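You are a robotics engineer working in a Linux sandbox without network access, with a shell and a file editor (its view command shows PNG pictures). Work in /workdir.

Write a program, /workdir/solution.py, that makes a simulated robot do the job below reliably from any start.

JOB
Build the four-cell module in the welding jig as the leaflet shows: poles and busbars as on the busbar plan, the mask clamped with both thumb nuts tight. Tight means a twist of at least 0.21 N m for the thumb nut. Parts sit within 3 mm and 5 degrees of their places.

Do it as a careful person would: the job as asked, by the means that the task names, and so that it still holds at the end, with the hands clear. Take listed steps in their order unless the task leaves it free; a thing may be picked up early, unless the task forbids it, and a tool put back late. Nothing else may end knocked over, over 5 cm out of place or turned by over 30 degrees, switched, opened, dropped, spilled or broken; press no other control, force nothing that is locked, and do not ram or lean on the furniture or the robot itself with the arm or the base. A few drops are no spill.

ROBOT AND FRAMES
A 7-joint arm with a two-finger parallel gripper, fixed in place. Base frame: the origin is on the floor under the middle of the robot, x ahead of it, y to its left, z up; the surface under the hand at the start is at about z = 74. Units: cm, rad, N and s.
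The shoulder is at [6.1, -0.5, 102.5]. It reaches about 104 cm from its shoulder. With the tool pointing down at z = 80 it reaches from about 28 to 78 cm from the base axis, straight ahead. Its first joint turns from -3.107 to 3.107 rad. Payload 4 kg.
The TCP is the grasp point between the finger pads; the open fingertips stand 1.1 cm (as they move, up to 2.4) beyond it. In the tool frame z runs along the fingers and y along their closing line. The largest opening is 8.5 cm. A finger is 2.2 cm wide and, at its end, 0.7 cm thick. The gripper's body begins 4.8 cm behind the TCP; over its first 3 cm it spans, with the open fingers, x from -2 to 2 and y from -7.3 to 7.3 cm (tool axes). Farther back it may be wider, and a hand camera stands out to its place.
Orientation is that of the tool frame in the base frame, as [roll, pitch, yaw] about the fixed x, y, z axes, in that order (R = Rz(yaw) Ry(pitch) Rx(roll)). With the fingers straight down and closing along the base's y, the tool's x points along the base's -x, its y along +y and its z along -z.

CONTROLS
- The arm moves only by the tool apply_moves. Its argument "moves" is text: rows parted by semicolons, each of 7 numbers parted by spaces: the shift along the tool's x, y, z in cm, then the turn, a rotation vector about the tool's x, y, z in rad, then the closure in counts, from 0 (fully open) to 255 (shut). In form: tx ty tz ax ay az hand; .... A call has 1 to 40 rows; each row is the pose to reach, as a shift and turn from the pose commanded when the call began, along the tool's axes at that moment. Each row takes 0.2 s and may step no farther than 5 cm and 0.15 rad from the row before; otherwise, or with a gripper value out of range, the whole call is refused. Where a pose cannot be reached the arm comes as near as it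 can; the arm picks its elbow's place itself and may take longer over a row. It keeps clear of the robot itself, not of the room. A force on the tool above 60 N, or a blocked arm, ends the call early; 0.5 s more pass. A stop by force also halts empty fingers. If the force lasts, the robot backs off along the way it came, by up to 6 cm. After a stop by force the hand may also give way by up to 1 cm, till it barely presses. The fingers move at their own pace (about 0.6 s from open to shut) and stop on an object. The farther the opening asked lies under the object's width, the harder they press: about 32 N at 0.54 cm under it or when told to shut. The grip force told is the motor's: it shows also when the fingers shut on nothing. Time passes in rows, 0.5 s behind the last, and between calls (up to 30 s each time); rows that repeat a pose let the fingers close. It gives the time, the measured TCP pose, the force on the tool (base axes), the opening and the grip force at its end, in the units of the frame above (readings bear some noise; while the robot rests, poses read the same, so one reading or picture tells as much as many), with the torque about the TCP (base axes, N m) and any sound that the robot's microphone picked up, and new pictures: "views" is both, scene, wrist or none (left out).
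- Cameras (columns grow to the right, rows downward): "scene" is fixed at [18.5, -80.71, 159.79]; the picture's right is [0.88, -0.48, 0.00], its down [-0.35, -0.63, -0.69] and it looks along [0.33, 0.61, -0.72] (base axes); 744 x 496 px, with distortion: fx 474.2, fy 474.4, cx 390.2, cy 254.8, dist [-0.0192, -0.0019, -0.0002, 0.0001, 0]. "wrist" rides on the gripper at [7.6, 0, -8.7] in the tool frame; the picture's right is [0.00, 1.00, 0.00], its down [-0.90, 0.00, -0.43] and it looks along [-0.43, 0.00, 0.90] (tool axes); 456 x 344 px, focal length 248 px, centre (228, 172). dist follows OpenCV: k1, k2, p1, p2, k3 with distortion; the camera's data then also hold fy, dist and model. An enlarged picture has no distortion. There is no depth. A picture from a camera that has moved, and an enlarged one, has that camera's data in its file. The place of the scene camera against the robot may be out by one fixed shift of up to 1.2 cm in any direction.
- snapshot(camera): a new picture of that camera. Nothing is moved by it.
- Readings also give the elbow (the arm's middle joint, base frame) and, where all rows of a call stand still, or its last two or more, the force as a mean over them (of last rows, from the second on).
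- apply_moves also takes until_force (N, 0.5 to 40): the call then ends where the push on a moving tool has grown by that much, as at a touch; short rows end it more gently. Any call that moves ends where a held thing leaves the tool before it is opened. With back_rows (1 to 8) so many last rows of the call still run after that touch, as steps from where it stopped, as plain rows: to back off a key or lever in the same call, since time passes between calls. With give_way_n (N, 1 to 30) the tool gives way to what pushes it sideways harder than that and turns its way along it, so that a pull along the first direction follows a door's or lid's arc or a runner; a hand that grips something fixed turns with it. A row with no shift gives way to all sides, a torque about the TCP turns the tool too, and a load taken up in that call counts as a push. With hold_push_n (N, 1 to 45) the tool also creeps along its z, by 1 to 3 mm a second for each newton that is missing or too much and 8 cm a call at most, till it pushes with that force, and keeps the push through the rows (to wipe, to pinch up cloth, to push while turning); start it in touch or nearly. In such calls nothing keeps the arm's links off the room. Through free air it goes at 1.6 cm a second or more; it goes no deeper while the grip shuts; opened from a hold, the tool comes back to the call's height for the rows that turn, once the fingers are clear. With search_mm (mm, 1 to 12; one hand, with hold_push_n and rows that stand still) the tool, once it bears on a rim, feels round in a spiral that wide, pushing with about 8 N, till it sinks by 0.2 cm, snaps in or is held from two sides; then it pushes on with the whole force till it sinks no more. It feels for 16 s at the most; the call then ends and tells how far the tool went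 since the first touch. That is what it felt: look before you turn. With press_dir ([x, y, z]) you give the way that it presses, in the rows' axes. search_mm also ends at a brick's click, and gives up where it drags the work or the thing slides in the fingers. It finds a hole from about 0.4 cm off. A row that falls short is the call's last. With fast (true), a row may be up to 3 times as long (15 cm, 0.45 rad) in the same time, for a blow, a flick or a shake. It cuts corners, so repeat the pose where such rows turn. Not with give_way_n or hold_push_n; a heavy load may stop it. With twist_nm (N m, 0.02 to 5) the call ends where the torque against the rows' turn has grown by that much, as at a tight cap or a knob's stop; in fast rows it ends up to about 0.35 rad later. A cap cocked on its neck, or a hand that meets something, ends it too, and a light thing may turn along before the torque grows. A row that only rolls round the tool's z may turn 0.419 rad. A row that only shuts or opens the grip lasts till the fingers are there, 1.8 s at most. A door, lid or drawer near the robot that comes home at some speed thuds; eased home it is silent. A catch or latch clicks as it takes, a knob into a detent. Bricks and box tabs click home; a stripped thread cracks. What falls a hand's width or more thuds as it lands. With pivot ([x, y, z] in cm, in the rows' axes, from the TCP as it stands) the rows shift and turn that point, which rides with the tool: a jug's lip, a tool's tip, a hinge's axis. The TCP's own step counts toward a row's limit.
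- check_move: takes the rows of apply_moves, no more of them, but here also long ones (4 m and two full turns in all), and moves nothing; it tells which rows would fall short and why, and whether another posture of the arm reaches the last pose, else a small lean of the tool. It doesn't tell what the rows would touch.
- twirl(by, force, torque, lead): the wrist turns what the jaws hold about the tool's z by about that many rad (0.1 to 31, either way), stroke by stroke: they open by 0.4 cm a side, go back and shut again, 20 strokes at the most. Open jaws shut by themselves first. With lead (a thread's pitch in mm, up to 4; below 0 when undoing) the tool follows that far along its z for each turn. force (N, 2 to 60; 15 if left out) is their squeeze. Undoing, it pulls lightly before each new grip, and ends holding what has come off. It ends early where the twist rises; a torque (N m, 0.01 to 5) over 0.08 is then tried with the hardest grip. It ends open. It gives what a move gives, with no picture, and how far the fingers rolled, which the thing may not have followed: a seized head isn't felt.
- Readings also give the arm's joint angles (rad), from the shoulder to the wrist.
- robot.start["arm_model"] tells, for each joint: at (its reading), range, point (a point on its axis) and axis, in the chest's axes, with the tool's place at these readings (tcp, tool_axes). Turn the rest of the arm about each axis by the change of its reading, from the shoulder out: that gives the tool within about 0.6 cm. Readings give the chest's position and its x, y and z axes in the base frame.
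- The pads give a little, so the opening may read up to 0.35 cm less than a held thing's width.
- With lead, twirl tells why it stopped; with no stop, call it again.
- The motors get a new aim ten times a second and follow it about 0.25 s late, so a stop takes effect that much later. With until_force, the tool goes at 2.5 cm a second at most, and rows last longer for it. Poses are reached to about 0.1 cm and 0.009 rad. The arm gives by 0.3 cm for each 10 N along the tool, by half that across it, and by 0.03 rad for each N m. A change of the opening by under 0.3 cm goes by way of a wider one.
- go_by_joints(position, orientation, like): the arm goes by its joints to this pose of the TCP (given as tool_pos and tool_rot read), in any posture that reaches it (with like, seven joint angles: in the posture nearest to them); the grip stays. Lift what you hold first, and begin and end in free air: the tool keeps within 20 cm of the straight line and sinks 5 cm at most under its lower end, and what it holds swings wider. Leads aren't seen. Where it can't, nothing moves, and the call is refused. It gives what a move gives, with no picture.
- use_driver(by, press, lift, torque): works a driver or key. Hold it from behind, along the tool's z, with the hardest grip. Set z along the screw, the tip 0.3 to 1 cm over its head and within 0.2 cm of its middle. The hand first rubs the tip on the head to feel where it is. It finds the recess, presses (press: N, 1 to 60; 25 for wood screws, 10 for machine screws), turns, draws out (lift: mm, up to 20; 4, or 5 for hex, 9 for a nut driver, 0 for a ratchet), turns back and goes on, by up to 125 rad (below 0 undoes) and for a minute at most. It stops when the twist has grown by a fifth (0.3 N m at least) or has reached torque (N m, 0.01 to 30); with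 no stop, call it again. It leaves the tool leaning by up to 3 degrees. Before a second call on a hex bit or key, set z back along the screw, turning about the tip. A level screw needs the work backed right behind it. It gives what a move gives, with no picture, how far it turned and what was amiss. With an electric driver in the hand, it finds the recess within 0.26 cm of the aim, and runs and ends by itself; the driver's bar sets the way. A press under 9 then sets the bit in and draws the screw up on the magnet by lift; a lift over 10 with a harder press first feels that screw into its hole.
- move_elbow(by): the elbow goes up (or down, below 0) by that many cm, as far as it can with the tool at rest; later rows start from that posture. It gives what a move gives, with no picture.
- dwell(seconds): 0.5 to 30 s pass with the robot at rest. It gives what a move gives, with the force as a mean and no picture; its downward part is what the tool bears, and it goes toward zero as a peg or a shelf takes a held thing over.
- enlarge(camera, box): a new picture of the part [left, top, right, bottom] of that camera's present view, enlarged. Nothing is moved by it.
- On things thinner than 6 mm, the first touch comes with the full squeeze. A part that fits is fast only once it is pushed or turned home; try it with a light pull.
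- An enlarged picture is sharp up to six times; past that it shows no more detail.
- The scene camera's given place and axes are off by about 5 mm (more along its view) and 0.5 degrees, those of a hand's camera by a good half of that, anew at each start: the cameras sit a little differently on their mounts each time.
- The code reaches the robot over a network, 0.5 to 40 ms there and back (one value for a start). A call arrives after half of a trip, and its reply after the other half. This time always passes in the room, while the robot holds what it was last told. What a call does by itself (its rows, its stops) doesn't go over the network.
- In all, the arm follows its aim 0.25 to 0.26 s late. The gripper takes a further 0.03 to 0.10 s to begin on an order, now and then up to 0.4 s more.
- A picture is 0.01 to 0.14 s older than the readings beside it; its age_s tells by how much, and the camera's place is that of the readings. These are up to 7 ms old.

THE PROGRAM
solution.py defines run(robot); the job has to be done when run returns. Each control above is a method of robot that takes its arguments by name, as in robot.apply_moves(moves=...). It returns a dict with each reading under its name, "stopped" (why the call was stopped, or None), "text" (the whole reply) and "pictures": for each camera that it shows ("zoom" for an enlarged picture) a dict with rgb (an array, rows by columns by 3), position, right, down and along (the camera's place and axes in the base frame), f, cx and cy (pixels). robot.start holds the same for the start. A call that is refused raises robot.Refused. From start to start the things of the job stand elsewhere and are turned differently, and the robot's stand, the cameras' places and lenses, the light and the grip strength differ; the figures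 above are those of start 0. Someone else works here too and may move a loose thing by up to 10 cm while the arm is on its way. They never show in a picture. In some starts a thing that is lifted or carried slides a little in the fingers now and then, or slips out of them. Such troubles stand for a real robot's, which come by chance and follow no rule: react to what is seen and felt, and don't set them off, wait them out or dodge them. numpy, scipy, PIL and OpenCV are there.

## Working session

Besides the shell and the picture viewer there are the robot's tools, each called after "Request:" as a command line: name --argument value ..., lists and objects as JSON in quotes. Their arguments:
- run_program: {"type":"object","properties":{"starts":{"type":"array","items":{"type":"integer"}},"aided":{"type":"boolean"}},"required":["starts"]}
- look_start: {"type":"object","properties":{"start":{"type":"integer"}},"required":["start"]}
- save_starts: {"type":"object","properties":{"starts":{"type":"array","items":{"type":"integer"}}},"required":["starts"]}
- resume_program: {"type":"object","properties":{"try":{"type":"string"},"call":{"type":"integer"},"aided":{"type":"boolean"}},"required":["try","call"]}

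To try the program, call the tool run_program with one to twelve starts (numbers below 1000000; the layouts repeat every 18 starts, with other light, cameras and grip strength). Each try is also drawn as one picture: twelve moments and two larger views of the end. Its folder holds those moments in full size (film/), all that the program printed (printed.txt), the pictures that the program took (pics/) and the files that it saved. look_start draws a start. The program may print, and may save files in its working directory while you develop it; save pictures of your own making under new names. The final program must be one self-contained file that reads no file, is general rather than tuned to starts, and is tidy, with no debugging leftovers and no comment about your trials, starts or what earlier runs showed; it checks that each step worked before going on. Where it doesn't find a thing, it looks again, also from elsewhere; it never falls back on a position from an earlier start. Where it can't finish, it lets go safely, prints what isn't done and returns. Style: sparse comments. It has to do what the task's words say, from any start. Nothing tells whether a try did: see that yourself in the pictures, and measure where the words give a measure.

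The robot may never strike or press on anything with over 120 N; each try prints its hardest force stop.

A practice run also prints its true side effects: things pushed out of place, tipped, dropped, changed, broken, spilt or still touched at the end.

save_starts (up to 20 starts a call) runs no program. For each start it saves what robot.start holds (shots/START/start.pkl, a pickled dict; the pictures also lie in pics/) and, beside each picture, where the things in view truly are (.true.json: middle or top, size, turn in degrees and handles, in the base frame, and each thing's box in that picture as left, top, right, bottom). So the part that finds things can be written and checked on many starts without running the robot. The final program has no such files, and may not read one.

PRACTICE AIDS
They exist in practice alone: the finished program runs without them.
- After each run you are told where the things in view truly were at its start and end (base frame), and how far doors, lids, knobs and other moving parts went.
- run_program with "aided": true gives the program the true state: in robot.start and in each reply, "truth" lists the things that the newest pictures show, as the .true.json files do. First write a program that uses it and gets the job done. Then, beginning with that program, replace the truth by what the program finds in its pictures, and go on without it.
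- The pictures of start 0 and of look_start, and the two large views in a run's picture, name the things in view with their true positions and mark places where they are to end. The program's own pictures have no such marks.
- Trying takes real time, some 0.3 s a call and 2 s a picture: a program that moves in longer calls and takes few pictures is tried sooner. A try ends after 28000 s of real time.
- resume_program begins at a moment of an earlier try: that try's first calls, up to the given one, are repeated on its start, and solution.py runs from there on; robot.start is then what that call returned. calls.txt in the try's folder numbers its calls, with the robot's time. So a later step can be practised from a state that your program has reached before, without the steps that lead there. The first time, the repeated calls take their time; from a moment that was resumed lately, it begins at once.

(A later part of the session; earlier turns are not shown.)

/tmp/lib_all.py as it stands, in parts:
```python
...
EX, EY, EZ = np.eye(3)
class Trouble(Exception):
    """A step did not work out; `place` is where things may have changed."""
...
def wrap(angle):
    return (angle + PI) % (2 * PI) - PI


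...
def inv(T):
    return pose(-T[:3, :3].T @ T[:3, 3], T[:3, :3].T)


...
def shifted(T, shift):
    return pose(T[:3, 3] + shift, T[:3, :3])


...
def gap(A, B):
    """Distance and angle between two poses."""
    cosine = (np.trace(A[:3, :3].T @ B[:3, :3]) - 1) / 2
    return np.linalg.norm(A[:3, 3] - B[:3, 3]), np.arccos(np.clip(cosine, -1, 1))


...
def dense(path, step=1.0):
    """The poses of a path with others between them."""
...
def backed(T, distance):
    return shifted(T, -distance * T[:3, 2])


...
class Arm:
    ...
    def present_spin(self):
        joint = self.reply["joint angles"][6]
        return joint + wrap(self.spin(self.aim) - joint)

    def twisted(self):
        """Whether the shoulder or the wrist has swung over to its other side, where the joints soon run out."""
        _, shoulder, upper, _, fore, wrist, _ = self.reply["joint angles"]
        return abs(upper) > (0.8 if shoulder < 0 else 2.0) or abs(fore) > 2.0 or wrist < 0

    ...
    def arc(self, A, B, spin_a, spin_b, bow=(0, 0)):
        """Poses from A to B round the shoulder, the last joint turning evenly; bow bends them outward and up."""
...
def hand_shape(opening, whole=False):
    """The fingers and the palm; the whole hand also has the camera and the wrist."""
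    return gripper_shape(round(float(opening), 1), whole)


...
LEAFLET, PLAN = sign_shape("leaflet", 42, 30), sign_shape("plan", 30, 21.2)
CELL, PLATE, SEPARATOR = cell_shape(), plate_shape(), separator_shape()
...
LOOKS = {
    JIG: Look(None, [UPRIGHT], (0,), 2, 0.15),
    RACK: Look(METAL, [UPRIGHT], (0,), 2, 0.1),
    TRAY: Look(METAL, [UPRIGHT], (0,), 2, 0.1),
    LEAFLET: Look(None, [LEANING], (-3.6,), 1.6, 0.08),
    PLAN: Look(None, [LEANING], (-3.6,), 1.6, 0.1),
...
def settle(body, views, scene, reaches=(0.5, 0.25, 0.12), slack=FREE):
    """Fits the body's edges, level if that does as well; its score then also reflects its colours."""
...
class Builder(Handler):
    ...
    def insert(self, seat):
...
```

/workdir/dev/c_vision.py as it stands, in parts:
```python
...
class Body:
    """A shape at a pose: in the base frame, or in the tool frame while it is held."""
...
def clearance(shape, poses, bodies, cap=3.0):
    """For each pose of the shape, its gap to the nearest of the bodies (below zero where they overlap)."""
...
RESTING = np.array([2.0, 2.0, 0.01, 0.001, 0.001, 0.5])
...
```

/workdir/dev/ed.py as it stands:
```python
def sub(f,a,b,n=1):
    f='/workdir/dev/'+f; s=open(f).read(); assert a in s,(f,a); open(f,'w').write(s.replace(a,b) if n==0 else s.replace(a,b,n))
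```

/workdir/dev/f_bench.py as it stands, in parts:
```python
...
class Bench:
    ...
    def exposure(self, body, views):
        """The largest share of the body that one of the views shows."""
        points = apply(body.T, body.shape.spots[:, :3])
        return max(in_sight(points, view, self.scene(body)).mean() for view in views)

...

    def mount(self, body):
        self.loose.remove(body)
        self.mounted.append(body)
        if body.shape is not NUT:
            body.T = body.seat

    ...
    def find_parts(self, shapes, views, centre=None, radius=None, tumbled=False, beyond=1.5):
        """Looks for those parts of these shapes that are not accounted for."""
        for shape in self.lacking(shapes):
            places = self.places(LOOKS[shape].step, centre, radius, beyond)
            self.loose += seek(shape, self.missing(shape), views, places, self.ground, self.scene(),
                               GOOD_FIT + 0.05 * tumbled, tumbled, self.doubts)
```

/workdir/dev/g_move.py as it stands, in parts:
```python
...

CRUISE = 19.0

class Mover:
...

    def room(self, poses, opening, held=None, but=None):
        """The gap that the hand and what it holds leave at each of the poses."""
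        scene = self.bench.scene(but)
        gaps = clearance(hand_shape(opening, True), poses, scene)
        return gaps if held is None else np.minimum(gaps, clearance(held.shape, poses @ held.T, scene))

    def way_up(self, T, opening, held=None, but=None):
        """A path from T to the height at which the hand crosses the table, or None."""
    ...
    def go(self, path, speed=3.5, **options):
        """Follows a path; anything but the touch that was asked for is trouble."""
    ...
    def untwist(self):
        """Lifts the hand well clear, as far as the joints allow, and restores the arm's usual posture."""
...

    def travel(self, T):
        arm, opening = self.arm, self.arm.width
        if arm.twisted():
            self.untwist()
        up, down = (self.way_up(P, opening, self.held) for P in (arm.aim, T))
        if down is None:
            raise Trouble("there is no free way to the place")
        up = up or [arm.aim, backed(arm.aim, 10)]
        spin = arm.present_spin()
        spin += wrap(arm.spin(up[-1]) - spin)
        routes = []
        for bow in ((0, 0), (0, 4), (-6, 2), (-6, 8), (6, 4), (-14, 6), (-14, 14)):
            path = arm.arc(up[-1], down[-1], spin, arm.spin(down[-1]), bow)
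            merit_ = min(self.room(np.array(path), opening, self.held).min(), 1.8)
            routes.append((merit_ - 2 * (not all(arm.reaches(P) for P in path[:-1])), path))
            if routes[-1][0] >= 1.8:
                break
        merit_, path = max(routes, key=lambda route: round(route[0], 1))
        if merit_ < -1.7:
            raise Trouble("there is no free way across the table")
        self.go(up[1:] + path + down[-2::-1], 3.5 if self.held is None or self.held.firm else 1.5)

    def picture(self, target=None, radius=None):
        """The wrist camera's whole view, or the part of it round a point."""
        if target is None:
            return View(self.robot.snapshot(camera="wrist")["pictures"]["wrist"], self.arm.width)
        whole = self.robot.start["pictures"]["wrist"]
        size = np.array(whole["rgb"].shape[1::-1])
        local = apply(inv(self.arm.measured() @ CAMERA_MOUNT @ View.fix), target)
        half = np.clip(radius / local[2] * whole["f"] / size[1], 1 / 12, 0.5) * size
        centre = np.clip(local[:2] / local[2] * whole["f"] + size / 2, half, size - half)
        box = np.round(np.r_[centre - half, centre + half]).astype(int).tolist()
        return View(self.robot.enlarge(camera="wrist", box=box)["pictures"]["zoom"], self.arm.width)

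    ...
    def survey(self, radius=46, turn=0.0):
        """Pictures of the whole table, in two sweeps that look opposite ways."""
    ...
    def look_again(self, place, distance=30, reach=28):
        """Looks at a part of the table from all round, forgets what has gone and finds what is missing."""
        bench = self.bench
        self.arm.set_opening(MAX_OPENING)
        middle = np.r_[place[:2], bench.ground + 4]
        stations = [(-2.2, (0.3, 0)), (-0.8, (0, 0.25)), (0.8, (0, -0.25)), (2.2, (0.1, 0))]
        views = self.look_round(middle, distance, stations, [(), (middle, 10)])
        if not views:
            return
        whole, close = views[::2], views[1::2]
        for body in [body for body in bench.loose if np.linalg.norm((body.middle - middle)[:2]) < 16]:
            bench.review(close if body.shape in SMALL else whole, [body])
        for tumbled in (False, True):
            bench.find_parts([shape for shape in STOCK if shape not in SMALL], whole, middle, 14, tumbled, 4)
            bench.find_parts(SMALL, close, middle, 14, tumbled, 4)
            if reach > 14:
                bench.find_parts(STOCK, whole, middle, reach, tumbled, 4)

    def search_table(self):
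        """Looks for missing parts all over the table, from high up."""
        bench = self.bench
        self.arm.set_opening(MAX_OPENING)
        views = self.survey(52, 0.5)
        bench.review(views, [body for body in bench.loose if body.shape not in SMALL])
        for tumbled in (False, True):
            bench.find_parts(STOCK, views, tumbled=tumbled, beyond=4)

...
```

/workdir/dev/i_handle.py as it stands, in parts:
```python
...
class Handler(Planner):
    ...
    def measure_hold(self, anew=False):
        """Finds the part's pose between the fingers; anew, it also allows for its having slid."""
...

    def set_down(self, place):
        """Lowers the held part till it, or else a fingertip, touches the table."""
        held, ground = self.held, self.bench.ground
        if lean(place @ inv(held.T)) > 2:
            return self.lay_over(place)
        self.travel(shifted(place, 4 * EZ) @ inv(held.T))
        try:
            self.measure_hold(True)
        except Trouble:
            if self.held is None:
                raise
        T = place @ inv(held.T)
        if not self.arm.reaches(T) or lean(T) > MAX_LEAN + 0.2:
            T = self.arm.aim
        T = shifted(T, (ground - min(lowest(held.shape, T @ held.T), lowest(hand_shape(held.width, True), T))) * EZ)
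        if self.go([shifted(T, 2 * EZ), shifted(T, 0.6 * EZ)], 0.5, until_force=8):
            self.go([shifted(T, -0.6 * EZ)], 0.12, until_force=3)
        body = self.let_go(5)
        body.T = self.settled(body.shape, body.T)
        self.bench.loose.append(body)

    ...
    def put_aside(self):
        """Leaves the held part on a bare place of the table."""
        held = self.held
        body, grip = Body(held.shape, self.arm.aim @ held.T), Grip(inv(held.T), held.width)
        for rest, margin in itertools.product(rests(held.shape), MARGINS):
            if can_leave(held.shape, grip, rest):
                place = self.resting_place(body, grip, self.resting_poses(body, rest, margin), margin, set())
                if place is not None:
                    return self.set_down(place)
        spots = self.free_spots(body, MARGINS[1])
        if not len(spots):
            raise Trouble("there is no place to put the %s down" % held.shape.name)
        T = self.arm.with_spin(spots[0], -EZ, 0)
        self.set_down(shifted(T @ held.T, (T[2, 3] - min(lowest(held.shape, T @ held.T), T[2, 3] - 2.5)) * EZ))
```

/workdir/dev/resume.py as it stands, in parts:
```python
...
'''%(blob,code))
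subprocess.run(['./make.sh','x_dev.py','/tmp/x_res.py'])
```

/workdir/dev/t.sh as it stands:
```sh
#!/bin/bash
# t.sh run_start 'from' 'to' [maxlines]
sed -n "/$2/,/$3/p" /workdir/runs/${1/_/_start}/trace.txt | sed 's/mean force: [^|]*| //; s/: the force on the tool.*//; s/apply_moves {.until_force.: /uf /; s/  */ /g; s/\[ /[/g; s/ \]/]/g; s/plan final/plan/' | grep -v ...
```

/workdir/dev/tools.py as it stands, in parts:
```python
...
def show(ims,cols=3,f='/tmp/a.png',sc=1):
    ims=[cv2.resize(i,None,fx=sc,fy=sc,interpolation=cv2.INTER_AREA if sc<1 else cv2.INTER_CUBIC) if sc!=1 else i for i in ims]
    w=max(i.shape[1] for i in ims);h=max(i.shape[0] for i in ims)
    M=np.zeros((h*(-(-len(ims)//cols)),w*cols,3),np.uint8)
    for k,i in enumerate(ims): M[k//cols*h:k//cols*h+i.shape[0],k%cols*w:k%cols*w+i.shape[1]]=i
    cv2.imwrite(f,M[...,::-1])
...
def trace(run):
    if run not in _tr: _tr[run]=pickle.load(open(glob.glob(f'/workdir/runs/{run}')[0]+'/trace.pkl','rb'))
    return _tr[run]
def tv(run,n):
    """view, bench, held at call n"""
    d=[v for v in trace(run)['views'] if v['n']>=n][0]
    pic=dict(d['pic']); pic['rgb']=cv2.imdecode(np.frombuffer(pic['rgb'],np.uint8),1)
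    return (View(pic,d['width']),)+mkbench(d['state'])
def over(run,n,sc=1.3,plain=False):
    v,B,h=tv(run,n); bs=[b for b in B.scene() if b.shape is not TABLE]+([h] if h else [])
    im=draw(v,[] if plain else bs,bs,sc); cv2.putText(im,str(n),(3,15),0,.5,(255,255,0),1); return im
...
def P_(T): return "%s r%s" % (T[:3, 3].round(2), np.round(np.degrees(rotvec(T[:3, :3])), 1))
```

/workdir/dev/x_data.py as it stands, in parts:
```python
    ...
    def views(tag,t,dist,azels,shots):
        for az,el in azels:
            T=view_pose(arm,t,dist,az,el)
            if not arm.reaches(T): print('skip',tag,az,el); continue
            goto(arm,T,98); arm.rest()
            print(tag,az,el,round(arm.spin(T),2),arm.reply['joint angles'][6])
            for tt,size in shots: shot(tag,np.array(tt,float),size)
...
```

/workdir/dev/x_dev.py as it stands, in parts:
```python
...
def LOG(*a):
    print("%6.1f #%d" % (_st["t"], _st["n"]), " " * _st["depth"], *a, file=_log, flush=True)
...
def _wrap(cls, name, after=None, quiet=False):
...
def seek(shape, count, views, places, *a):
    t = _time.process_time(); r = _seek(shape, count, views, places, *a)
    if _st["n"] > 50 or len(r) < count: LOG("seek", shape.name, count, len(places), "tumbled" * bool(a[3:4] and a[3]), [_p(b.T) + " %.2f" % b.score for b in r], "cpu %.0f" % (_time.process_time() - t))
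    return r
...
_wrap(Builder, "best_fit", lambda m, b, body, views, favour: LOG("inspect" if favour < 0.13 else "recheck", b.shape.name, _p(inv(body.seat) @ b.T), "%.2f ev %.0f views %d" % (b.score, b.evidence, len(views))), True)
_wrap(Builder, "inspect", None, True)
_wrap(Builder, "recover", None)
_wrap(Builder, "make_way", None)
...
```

View /workdir/runs/027_start118/film.png

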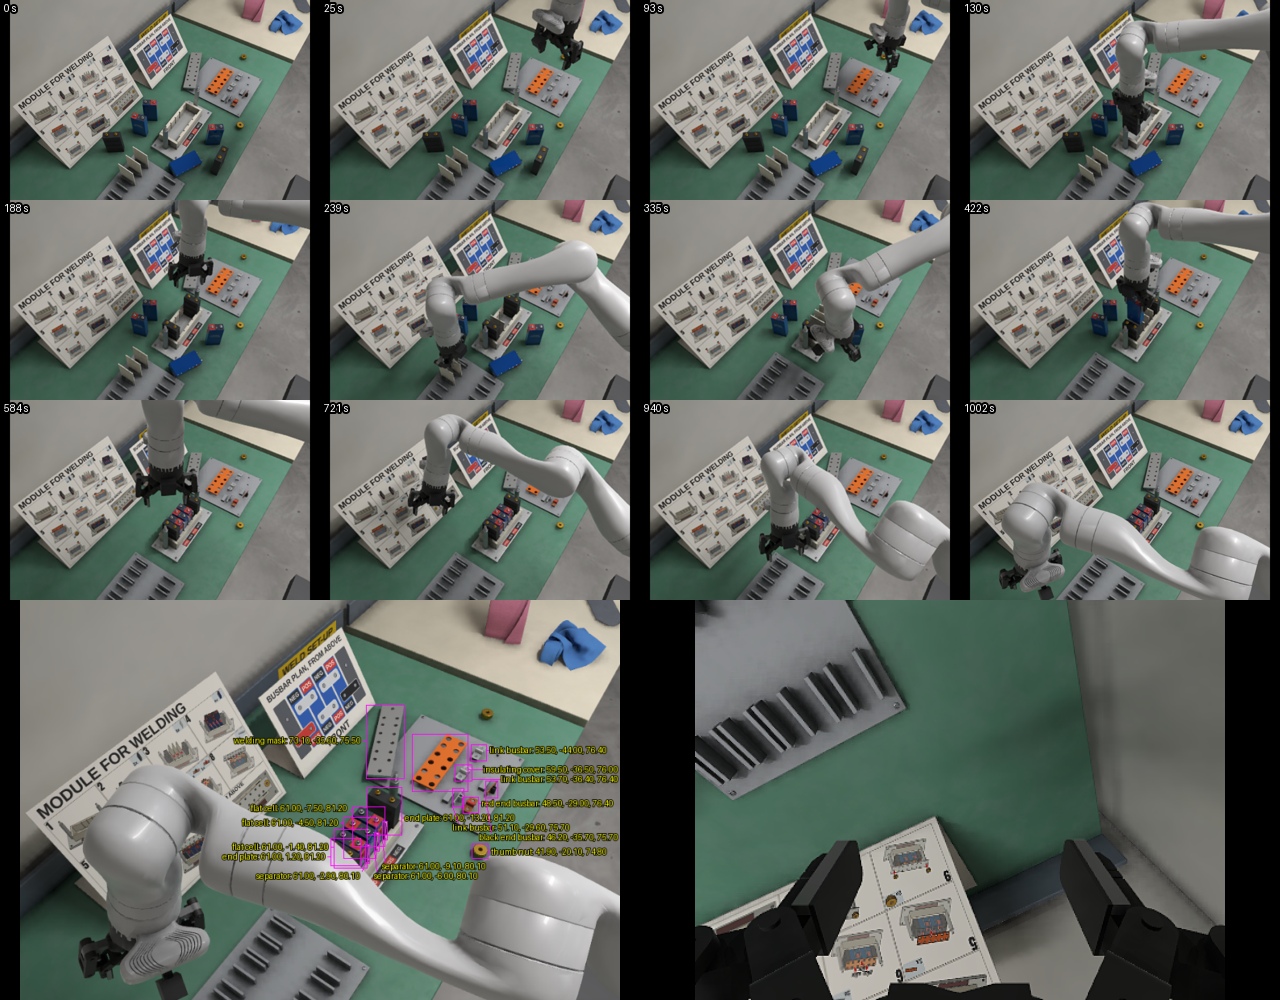

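```bash
cd /workdir/dev; export OMP_NUM_THREADS=1; cat > /tmp/q25.py <<'EOF'
import sys; sys.path.insert(0,'/workdir/dev')
from tools import *
ims=[]
for run,a,b,k in (('027_start118',212,229,0),('027_start110',337,353,1)):
    ns=[v['n'] for v in trace(run)['views'] if a<v['n']<=b]
    ims+=[tv(run,n)[0].rgb for n in ns[k::2]]
show(ims,4,sc=.7)
print(tv('027_start118',229)[1].border.min(0))
EOF
python /tmp/q25.py; W=190 ./t.sh 027_110 'STEP [5-8]' 'END' 400 | grep -B6 -A4 -m1 "TROUBLE"
```

```text
[ 36. -67.]
 435.4 #275 confirm cell True [61.7 30.27 73.95] r[0. 0. -153.3] 0.72
 435.4 #275 plan True open 7.6/5.4 run 5.6 lean 0.00/0.00 spin -1.43 merit 2.51 to [46.04 -7.5 75.15] r[0.1 0. 90.]
 440.1 #279 confirm cell True [62.19 13.74 73.95] r[0. 0. -68.4] 0.77
 440.1 #279 confirm cell True [62.2 13.73 73.95] r[0. 0. -68.4] 0.82
 446.8 #282 hover 
 449.6 #283 apply_moves {} [59.64 7.93 102.56] F [0.7 -1.2 -0.3] w 0.0 joints allow a turn about the tool's z of: [2.443, -4.538] | heard: thud | stopped in row 12: the held thing left the t
 449.6 #283 TROUBLE hover the cell slipped out of the fingers
 449.6 #283 recover 
 449.6 #283 look_again 
 468.8 #300 seek cell 1 2461 ['[66.11 19.68 76.65] r[-90. -2. 2.] 0.55'] cpu 2
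 468.8 #300 STEP 7 cell [-0.442, 0.745, -1.168, 1.464, 0.75, 1.299, 1.576]
```

View /tmp/a.png

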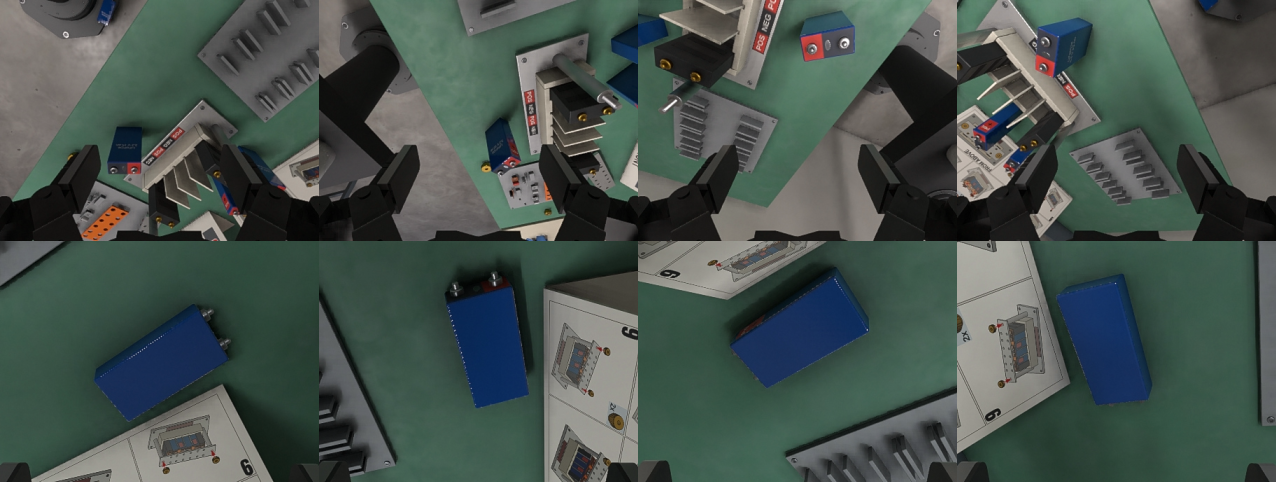

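```bash
cd /workdir/dev; export OMP_NUM_THREADS=1; sed -n '/^TABLE_COLOUR/,/^def balance/p;/^def colour_share/,/^def between_pads/p;/^def seek/,$p' e_find.py; grep -h -E "  (leaflet) \[" ../runs/027_start116/trace.txt; cat > /tmp/q25.py <<'EOF'
import sys; sys.path.insert(0,'/workdir/dev')
from tools import *
run='027_start110'
ns=[v['n'] for v in trace(run)['views'] if 337<v['n']<=353]
show([over(run,n,1) for n in ns[1::2]],4,sc=.7)
EOF
python /tmp/q25.py
```

```text
TABLE_COLOUR = np.array([81.5, 118, 100])
GOOD_FIT = 0.42
HALF_TURN = pose(rotation=rot(PI * EZ))
UPRIGHT, ON_FACE, ON_EDGE, INVERTED, LEANING = (rot(PI * v) for v in (0 * EZ, EY / 2, EX / 2, EX, -EY / 3))
ROLLED = [UPRIGHT, rot(0.85 * EX), ON_EDGE, INVERTED]
ASKEW = [rot(angle * axis) for axis in (EX, EY) for angle in (0.3, 0.6, 0.95, 1.28)]
END_OVER_END = pose(STACK_TOP * EZ, INVERTED)
ONE_HOLE_ON = [pose(3.08 * EX), pose(-3.08 * EX)]

# The other poses in which a shape shows nearly the same outline.
TWINS = {JIG: [HALF_TURN], PLATE: [END_OVER_END], CELL: [HALF_TURN, END_OVER_END, END_OVER_END @ HALF_TURN],
         COVER: ONE_HOLE_ON, MASK: ONE_HOLE_ON + [pose(3.2 * EZ, INVERTED)],
         **{shape: [pose(0.15 * EZ, INVERTED)] for shape in BUSBARS}}

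# How to look for a shape: the colour at its middle, the ways it may rest, the heights above the table that it
# may rest at, and the steps of the search in place and in yaw.
Look = collections.namedtuple("Look", "colour rests levels step yaw_step")
LOOKS = {
    JIG: Look(None, [UPRIGHT], (0,), 2, 0.15),
    RACK: Look(METAL, [UPRIGHT], (0,), 2, 0.1),
    TRAY: Look(METAL, [UPRIGHT], (0,), 2, 0.1),
    LEAFLET: Look(None, [LEANING], (-3.6,), 1.6, 0.08),
    PLAN: Look(None, [LEANING], (-3.6,), 1.6, 0.1),
    CELL: Look(BLUE, [UPRIGHT, ON_FACE, ON_EDGE], (0, 1), 1, 0.26),
    PLATE: Look(BLACK, [UPRIGHT, ON_FACE, ON_EDGE], (0, 1), 1, 0.26),
    SEPARATOR: Look(CREAM, [UPRIGHT, ON_FACE], (0, 0.8), 1, 0.2),
    COVER: Look(ORANGE, [UPRIGHT], (0.4, 1.8), 1, 0.1),
    MASK: Look(METAL, [UPRIGHT, INVERTED], (0.6,), 1, 0.07),
    NUT: Look(BRASS, ROLLED, (0, 0.8), 0.7, 0.5),
    LINK: Look(EDGY, ROLLED, (0, 0.8, 1.8), 0.5, 0.26),
    RED_BAR: Look(COPPER, ROLLED, (0, 0.8, 1.8), 0.5, 0.26),
    BLACK_BAR: Look(COPPER, ROLLED, (0, 0.8, 1.8), 0.5, 0.26),
}


def balance(views):
def colour_share(body, views, scene):
    """How much of what should be seen of the body shows its colours."""
    spots = body.shape.spots
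    total, count = 0.0, 0.5 + 0.02 * len(spots)
    for view in views:
        T = body.seen_from(view)
        points, normals = apply(T, spots[:, :3]), spots[:, 3:6] @ T[:3, :3].T
        weight = ramp(np.sum(unit(view.eye - points) * normals, 1), 0.05, 0.4)
        index, seen = look_up(view, apply(inv(view.pose), points))
        weight *= seen & in_sight(points, view, [other for other in scene if other is not body])
        total += weight @ colour_maps(view)[spots[:, 6].astype(int), index] / 255
        count += weight.sum()
    return total / count


def supports(point, scene):
    """The heights that a part could rest at below this point."""
    tops, bare = [], True
    for base in (body for body in scene if body.shape in (JIG, RACK, TRAY)):
        inset = np.min((base.shape.blocks[0, 3:6] - np.abs(apply(inv(base.T), point) - base.shape.blocks[0, :3]))[:2])
        tops += [base.T[2, 3] + rise for rise in ((0, 1) if base.shape is TRAY else (0,)) if inset > -1]
        bare &= inset < 1
    return tops + [body.T[2, 3] for body in scene if body.shape is TABLE and bare]


def settle(body, views, scene, reaches=(0.5, 0.25, 0.12), slack=FREE):
    """Fits the body's edges, level if that does as well; its score then also reflects its colours."""
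    shape, scene = body.shape, [other for other in scene if other is not body]
    fit([body], views, scene, reaches, slack)
    twins = [Body(shape, body.T @ twin) for twin in TWINS.get(shape, ())]
    twins = [twin for twin in twins if twin.T[2, 2] > (-0.3 if shape in BUSBARS else -0.9) or shape is MASK]
    if twins:
        for twin in [body] + twins:
            fit([twin], views, scene, reaches[-2:], slack)
        best = max([body] + twins, key=lambda twin: colour_share(twin, views, scene) + 0.02 * (twin is body)
                   + 0.6 * (twin.score - 0.4) * min(twin.evidence / (body.evidence + 3), 1.2))
        if best is not body:
            body.T = best.T
            fit([body], views, scene, reaches[1:], slack)
    if shape is NUT:
        for centre in (0.84, 1.14):
            twin = Body(NUT, body.T @ pose(2 * centre * EZ, INVERTED))
            fit([twin], views, scene, reaches, FREE)
            if twin.score > body.score + 0.04:
                body.T, body.score = twin.T, twin.score
                break
    k = np.argmax(np.abs(body.T[2, :3]))
    tilt = aligning(body.T[:3, k] * np.sign(body.T[2, k]), EZ)
    if np.linalg.norm(tilt) < min(0.9 / shape.radius, 0.4):
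        slotted = (shape, k) == (SEPARATOR, 2)
        level = Body(shape, turned(body.T, tilt * (not slotted), body.middle))
        drop = min([top - lowest(shape, level.T) for top in supports(body.middle, scene)] + [1], key=abs)
        borne = abs(drop) < 0.45 and shape in STOCK
        level.T[2, 3] += drop * (abs(drop) < 0.45)
        fit([level], views, scene, reaches[1:],
            (RESTING if borne else LEVEL) + slotted * np.array([0, 0, 0, 0.06, 0.06, 0]))
        if level.score > body.score - (0.07 if borne else 0.04):
            body.T, body.score = level.T, level.score
    share = colour_share(body, views, scene)
    if shape in (RED_BAR, BLACK_BAR):
        rival = Body(BLACK_BAR if shape is RED_BAR else RED_BAR, body.T)
        share = max(share, 0.35) * (share >= colour_share(rival, views, scene))
    body.score *= share ** 0.5


def between_pads(shape, poses, opening):
def seek(shape, count, views, places, ground, scene, good=GOOD_FIT, tumbled=False, doubts=()):
    """Up to so many bodies of this shape, with their middles near some of the places (x, y).

    Where a part was looked for in vain before (`doubts`), it takes a clearer fit.
    """
    step, yaw_step = LOOKS[shape].step, LOOKS[shape].yaw_step
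    obstacles = [body for body in scene if body.shape is not TABLE]
    decoys = [body for body in scene if body.shape in (COVER, MASK) and shape in SMALL and not tumbled]
    views = [without(view, decoys) for view in views] if decoys else views
    seeds = seed_poses(shape, views, places, ground, obstacles, tumbled)
    tilt = 0.02 if step > 1 else 0.1 if tumbled else 0.07
    sizes = np.r_[0.6 * step, 0.6 * step, 0.3, tilt, tilt, 0.5 * yaw_step]
    found, tried = [], []
    while len(found) < count:
        climbed = []
        while len(seeds) and len(climbed) < 10:
            climbed.append(climb(shape, seeds[0], views, sizes))
            middles = seeds[:, :3, :3] @ shape.middle + seeds[:, :3, 3]
            alike = np.abs(np.einsum("nij,ij->nj", seeds[:, :3, :3], seeds[0, :3, :3]))[:, 2 * (shape is NUT):].min(1) > 0.85
            seeds = seeds[(np.linalg.norm(middles - middles[0], axis=1) > 2.2 * step) | ~alike]
        for T, _ in sorted(climbed, key=lambda pair: -pair[1])[:5]:
            tried.append(Body(shape, T))
            settle(tried[-1], views, scene + found, (0.6 * step, 0.3 * step, 0.12))
            if any(doubt.shape is shape and np.linalg.norm(doubt.middle - tried[-1].middle) < 1.5 for doubt in doubts):
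                tried[-1].score -= 0.12
        tried = [body for body in tried if body.score > good and not overlaps(body, obstacles + found)]
        if not tried:
            return found and found + seek(shape, count - len(found), views, places, ground, scene + found, good,
                                          tumbled, doubts)
        found.append(max(tried, key=lambda body: body.score))
        tried.remove(found[-1])
        seeds = seeds[clearance(shape, seeds, found[-1:], 0) > -0.1]
    return found
 154.8 #74     leaflet [82.7  14.09 74.09] r[ -3.5 -63.2  -5.9] 0.71
```

View /tmp/a.png

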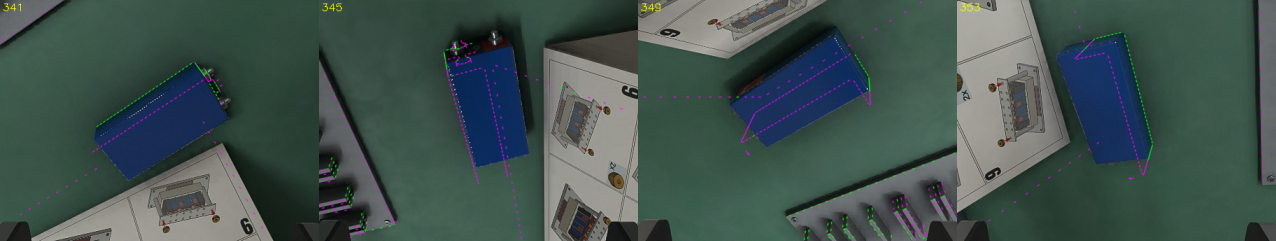

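```bash
cd /workdir/dev; export OMP_NUM_THREADS=1; python - <<'EOF'
from ed import sub
sub('f_bench.py','''    def mount(self, body):''','''    def review_signs(self, views):
        """Finds anew a sign that no longer stands where it did."""
        for sign in [body for body in self.fixtures if body.shape in (LEAFLET, PLAN) and self.exposure(body, views) > 0.5]:
            old = Body(sign.shape, sign.T)
            settle(old, views, self.scene(sign), slack=RESTING)
            if old.score < 0.5:
                places = self.places(LOOKS[sign.shape].step, sign.middle, 12, 30)
                for found in seek(sign.shape, 1, views, places, self.ground, self.fixtures[:4], max(old.score + 0.15, 0.5)):
                    sign.T = found.T

    def mount(self, body):''')
sub('g_move.py','''        whole, close = views[::2], views[1::2]
''','''        whole, close = views[::2], views[1::2]
        bench.review_signs(whole)
''')
sub('g_move.py','''        views = self.survey(52, 0.5)
''','''        views = self.survey(52, 0.5)
        bench.review_signs(views)
''')
sub('g_move.py','''    def room(self, poses, opening, held=None, but=None):
        """The gap that the hand and what it holds leave at each of the poses."""
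        scene = self.bench.scene(but)
        gaps = clearance(hand_shape(opening, True), poses, scene)
        return gaps if held is None else np.minimum(gaps, clearance(held.shape, poses @ held.T, scene))
''','''    def room(self, poses, opening, held=None, but=None, cap=3.0):
        """The gap that the hand and what it holds leave at each of the poses."""
        scene = self.bench.scene(but)
        gaps = clearance(hand_shape(opening, True), poses, scene, cap)
        return gaps if held is None else np.minimum(gaps, clearance(held.shape, poses @ held.T, scene, cap))
''')
sub('g_move.py','CRUISE = 19.0','CRUISE, BERTH = 19.0, 3.5')
s=open('g_move.py').read()
a=s.index('    def travel(self, T):'); b=s.index('    def picture(')
s=s[:a]+'''    def crossing(self, up, down, bows, wanted):
        """The route from one path to the end of another, by the first bow that leaves the wanted gap, and its gap."""
        arm, routes = self.arm, []
        spin = arm.present_spin()
        spin += wrap(arm.spin(up[-1]) - spin)
        for bow in bows:
            path = arm.arc(up[-1], down[-1], spin, arm.spin(down[-1]), bow)
            least = self.room(np.array(path), arm.width, self.held, cap=wanted).min()
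            routes.append((up[1:] + path + down[-2::-1], least - 2 * (not all(map(arm.reaches, path[:-1])))))
            if routes[-1][1] >= wanted:
                break
        return max(routes, key=lambda route: round(route[1], 1))

    def until_clear(self, path):
        """The beginning of a path, up to where the hand and what it holds are well clear of everything."""
        poses = dense(path)
        clear = self.room(poses, self.arm.width, self.held, cap=BERTH + 1) > BERTH + 0.3
        return list(poses[:np.argmax(clear) + 1]) if clear.any() else path

    def travel(self, T, low=False):
        """Crosses the table to T; low, by a direct way if there is one, so that what is held has less far to fall."""
        arm = self.arm
        if arm.twisted():
            self.untwist()
        up, down = (self.way_up(P, arm.width, self.held) for P in (arm.aim, T))
        if down is None:
            raise Trouble("there is no free way to the place")
        up, least = up or [arm.aim, backed(arm.aim, 10)], 0
        if low:
            path, least = self.crossing(self.until_clear(up), self.until_clear(down), ((0, 0), (0, 3), (0, 6), (0, 10)), BERTH)
        if least < BERTH:
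            path, least = self.crossing(up, down, ((0, 0), (0, 4), (-6, 2), (-6, 8), (6, 4), (-14, 6), (-14, 14)), 1.8)
        if least < -1.7:
            raise Trouble("there is no free way across the table")
        self.go(path, 3.5 if self.held is None or self.held.firm else 1.5)

'''+s[b:]
open('g_move.py','w').write(s)
sub('i_handle.py','self.travel(shifted(place, 4 * EZ) @ inv(held.T))','self.travel(shifted(place, 4 * EZ) @ inv(held.T), low)')
sub('i_handle.py','def set_down(self, place):','def set_down(self, place, low=True):')
sub('i_handle.py','return self.set_down(place)','return self.set_down(place, low=False)')
sub('i_handle.py','T[2, 3] - 2.5)) * EZ))','T[2, 3] - 2.5)) * EZ), low=False)')
sub('j_job.py','* EZ) @ inv(held.T))\n        self.measure_hold(True)','* EZ) @ inv(held.T), low=True)\n        self.measure_hold(True)')
sub('x_dev.py','_wrap(Builder, "inspect", None, True)','_wrap(Builder, "inspect", None, True)\n_wrap(Mover, "crossing", lambda m, r, up, down, bows, wanted: wanted > 2 and LOG("low route %.1f" % r[1], len(up), len(down), "top %.0f" % max(P[2, 3] for P in r[0])), True)')
EOF
sed -n '/^def clearance/,/^def lowest/p' c_vision.py
cat > /tmp/q26.py <<'EOF'
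import sys,re,glob,time; sys.path.insert(0,'/workdir/dev')
from tools import *
for d in sorted(glob.glob('/workdir/runs/027_start11[0146]')):
    run=d.split('/')[-1]
    for n in [int(x) for x in re.findall(r'#(\d+)\s+look_again',open(d+'/trace.txt').read())][:5]:
        ns=[v['n'] for v in trace(run)['views'] if n<v['n']<=n+17]
        vs=[tv(run,k)[0] for k in ns]; B=tv(run,ns[-1])[1]; S=[b for b in B.fixtures if b.shape in (LEAFLET,PLAN)]; T=[s.T.copy() for s in S]
        t=time.time(); B.review_signs(vs[::2])
        print(run,n,[('%.2f'%B.exposure(s,vs[::2]),np.round(gap(s.T,P),2)) for s,P in zip(S,T)],'%.1f'%(time.time()-t))
        if run.endswith('110') and n<300:
            B.find_parts([CELL],vs[::2],np.array([62,10,78.]),28); print([P_(b.T)+' %.2f'%b.score for b in B.loose if b.shape is CELL])
EOF
python /tmp/q26.py; W=230 ./t.sh 027_113 'STEP 16' 'END' 100 | grep -E "twirl|nut gap|TROUBLE|clamp|feel" | sed "s/'force': 15, //; s/, 'lead.*w [0-9.]*//; s/joints allow[^|]*|//" | cut -c1-170
```

```text
def clearance(shape, poses, bodies, cap=3.0):
    """For each pose of the shape, its gap to the nearest of the bodies (below zero where they overlap)."""
    poses = np.reshape(poses, (-1, 4, 4))
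    result = np.full(len(poses), float(cap))
    halves = shape.halves
    middles = poses[:, :3, :3] @ shape.middle + poses[:, :3, 3]
    for body in bodies:
        spans = np.linalg.norm(middles - body.middle, axis=1)
        near = np.flatnonzero(spans < shape.radius + body.shape.radius + cap)
        if not len(near):
            continue
        local = inv(body.T) @ poses[near]
        centres = shape.blocks[:, :3] @ local[:, :3, :3].transpose(0, 2, 1) + local[:, None, :3, 3]
        extents = halves @ np.abs(local[:, :3, :3]).transpose(0, 2, 1)
        apart = centres[:, :, None] - body.shape.blocks[:, :3]
        gaps = (np.abs(apart) - extents[:, :, None] - body.shape.halves).max(3)
        p, i, k = np.nonzero(gaps < cap)
        R, t, a, b = local[p, :3, :3], apart[p, i, k], body.shape.halves[k], halves[i]
        Q = np.abs(R)
        faces = np.abs(np.einsum("ni,nij->nj", t, R)) - np.einsum("ni,nij->nj", a, Q) - b
        one, two = [1, 2, 0], [2, 0, 1]
        edges = (np.abs(t[:, two, None] * R[:, one] - t[:, one, None] * R[:, two])
                 - a[:, one, None] * Q[:, two] - a[:, two, None] * Q[:, one]
                 - b[:, None, one] * Q[:, :, two] - b[:, None, two] * Q[:, :, one])
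        edges = np.where(Q < 0.999, edges / np.sqrt(np.maximum(1 - Q * Q, 1e-6)), -np.inf)
        np.minimum.at(result, near[p], np.maximum(gaps[p, i, k], np.maximum(faces.max(1), edges.max((1, 2)))))
    return result


def lowest(shape, T):
027_start110 283 [('0.71', array([3.2 , 0.06])), ('0.37', array([0., 0.]))] 0.6
['[61.7  30.27 73.95] r[   0.     0.  -153.3] 0.72', '[67.48 19.73 75.3 ] r[-67.2 -70.6 -67.2] 0.77']
027_start110 336 [('0.81', array([3.19, 0.06])), ('0.26', array([0., 0.]))] 0.6
027_start110 377 [('0.82', array([3.16, 0.07])), ('0.26', array([0., 0.]))] 0.6
027_start110 394 [('0.78', array([3.19, 0.06])), ('0.06', array([0., 0.]))] 0.6
027_start110 411 [('0.78', array([3.19, 0.07])), ('0.11', array([0., 0.]))] 0.6
027_start111 365 [('0.24', array([0., 0.])), ('0.87', array([0., 0.]))] 0.1
027_start111 477 [('0.33', array([0., 0.])), ('0.74', array([0., 0.]))] 0.1
027_start111 651 [('0.44', array([0., 0.])), ('0.81', array([0., 0.]))] 0.1
027_start114 243 [('0.21', array([0., 0.])), ('0.21', array([0., 0.]))] 0.0
027_start114 610 [('0.69', array([0., 0.])), ('0.40', array([0., 0.]))] 0.2
027_start114 734 [('0.35', array([0., 0.])), ('0.58', array([0., 0.]))] 0.1
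027_start114 762 [('0.56', array([0., 0.])), ('0.81', array([0., 0.]))] 0.2
027_start116 57 [('0.18', array([0., 0.])), ('0.69', array([0., 0.]))] 0.1
027_start116 386 [('0.26', array([0., 0.])), ('0.82', array([0., 0.]))] 0.1
 967.2 #634 feel_stud 
 973.3 #639 nut gap 0.92 score 0.70 tool [0.07 -0.11 3.76]
1034.7 #640 twirl {'by': 15.7, 'torque': 0.07 fingers rolled: 14.486 | strokes: 6
1035.7 #642 nut gap 0.56 score 0.70 tool [-0. -0.07 3.64]
1109.1 #645 twirl {'by': 15.7, 'torque': 0.07 fingers rolled: 15.708 | strokes: 6
1110.1 #647 nut gap 0.26 score 0.75 tool [0.03 -0.07 2.89]
1142.3 #669 feel_stud 
1147.4 #674 nut gap 0.85 score 0.81 tool [-0.05 -0.04 3.84]
1211.2 #675 twirl {'by': 15.7, 'torque': 0.07 fingers rolled: 15.708 | strokes: 6
1212.2 #677 nut gap 0.52 score 0.76 tool [-0.03 -0.03 3.49]
1274.2 #680 twirl {'by': 15.16817666918899, 'torque': 0.07 fingers rolled: 13.963 | strokes: 5
1275.3 #682 nut gap 0.31 score 0.82 tool [0.03 0.02 3.02]
1275.3 #682 clamp
1340.2 #683 twirl {'by': 15.7, 'torque': 0.07 fingers rolled: 10.105 | strokes: 6 | stopped: the twist at the wrist rose to the torque asked for
1365.2 #684 twirl {'by': -4.0, 'torque': 0.32 fingers rolled: -3.997 | strokes: 3
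1415.3 #689 twirl {'by': 15.7, 'torque': 0.32 fingers rolled: 8.901 | strokes: 5 | stopped: the twist at the wrist rose to the torque asked for
1469.7 #694 twirl {'by': 15.7, 'torque': 0.32 fingers rolled: 7.365 | strokes: 5 | stopped: the twist at the wrist rose to the torque asked for
1512.0 #699 twirl {'by': 15.7, 'torque': 0.32 fingers rolled: 3.718 | strokes: 5 | stopped: the twist at the wrist rose to the torque asked for
1566.3 #704 twirl {'by': 15.7, 'torque': 0.32 fingers rolled: 7.365 | strokes: 5 | stopped: the twist at the wrist rose to the torque asked for
1636.2 #709 twirl {'by': 15.7, 'torque': 0.32 fingers rolled: 10.001 | strokes: 7 | stopped: the twist at the wrist rose to the torque asked for
1674.3 #714 twirl {'by': 15.7, 'torque': 0.32 fingers rolled: 4.224 | strokes: 4 | stopped: the twist at the wrist rose to the torque asked for
1692.5 #719 twirl {'by': 15.7, 'torque': 0.32 fingers rolled: 0.192 | strokes: 2 | stopped: the twist at the wrist rose to the torque asked for
1748.0 #724 twirl {'by': 15.7, 'torque': 0.32 fingers rolled: 7.365 | strokes: 5 | stopped: the twist at the wrist rose to the torque asked for
1749.3 #725 TROUBLE clamp the thumb nuts keep giving
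1749.3 #725 clamp
1813.5 #730 twirl {'by': 15.7, 'torque': 0.32 fingers rolled: 6.859 | strokes: 7 | stopped: the twist at the wrist rose to the torque asked for
1834.5 #735 twirl {'by': 15.7, 'torque': 0.32 fingers rolled: 0.681 | strokes: 2 | stopped: the twist at the wrist rose to the torque asked for
1903.0 #740 twirl {'by': 15.7, 'torque': 0.32 fingers rolled: 12.915 | strokes: 7
1949.2 #741 twirl {'by': 15.7, 'torque': 0.32 fingers rolled: 3.351 | strokes: 5 | stopped: the twist at the wrist rose to the torque asked for
1970.3 #746 twirl {'by': 15.7, 'torque': 0.32 fingers rolled: 0.663 | strokes: 2 | stopped: the twist at the wrist rose to the torque asked for
2016.5 #751 twirl {'by': 15.7, 'torque': 0.32 fingers rolled: 5.899 | strokes: 5 | stopped: the twist at the wrist rose to the torque asked for
2038.4 #756 twirl {'by': 15.7, 'torque': 0.32 fingers rolled: 0.663 | strokes: 2 | stopped: the twist at the wrist rose to the torque asked for
2057.0 #761 twirl {'by': 15.7, 'torque': 0.32 fingers rolled: 0.192 | strokes: 2 | stopped: the twist at the wrist rose to the torque asked for
```

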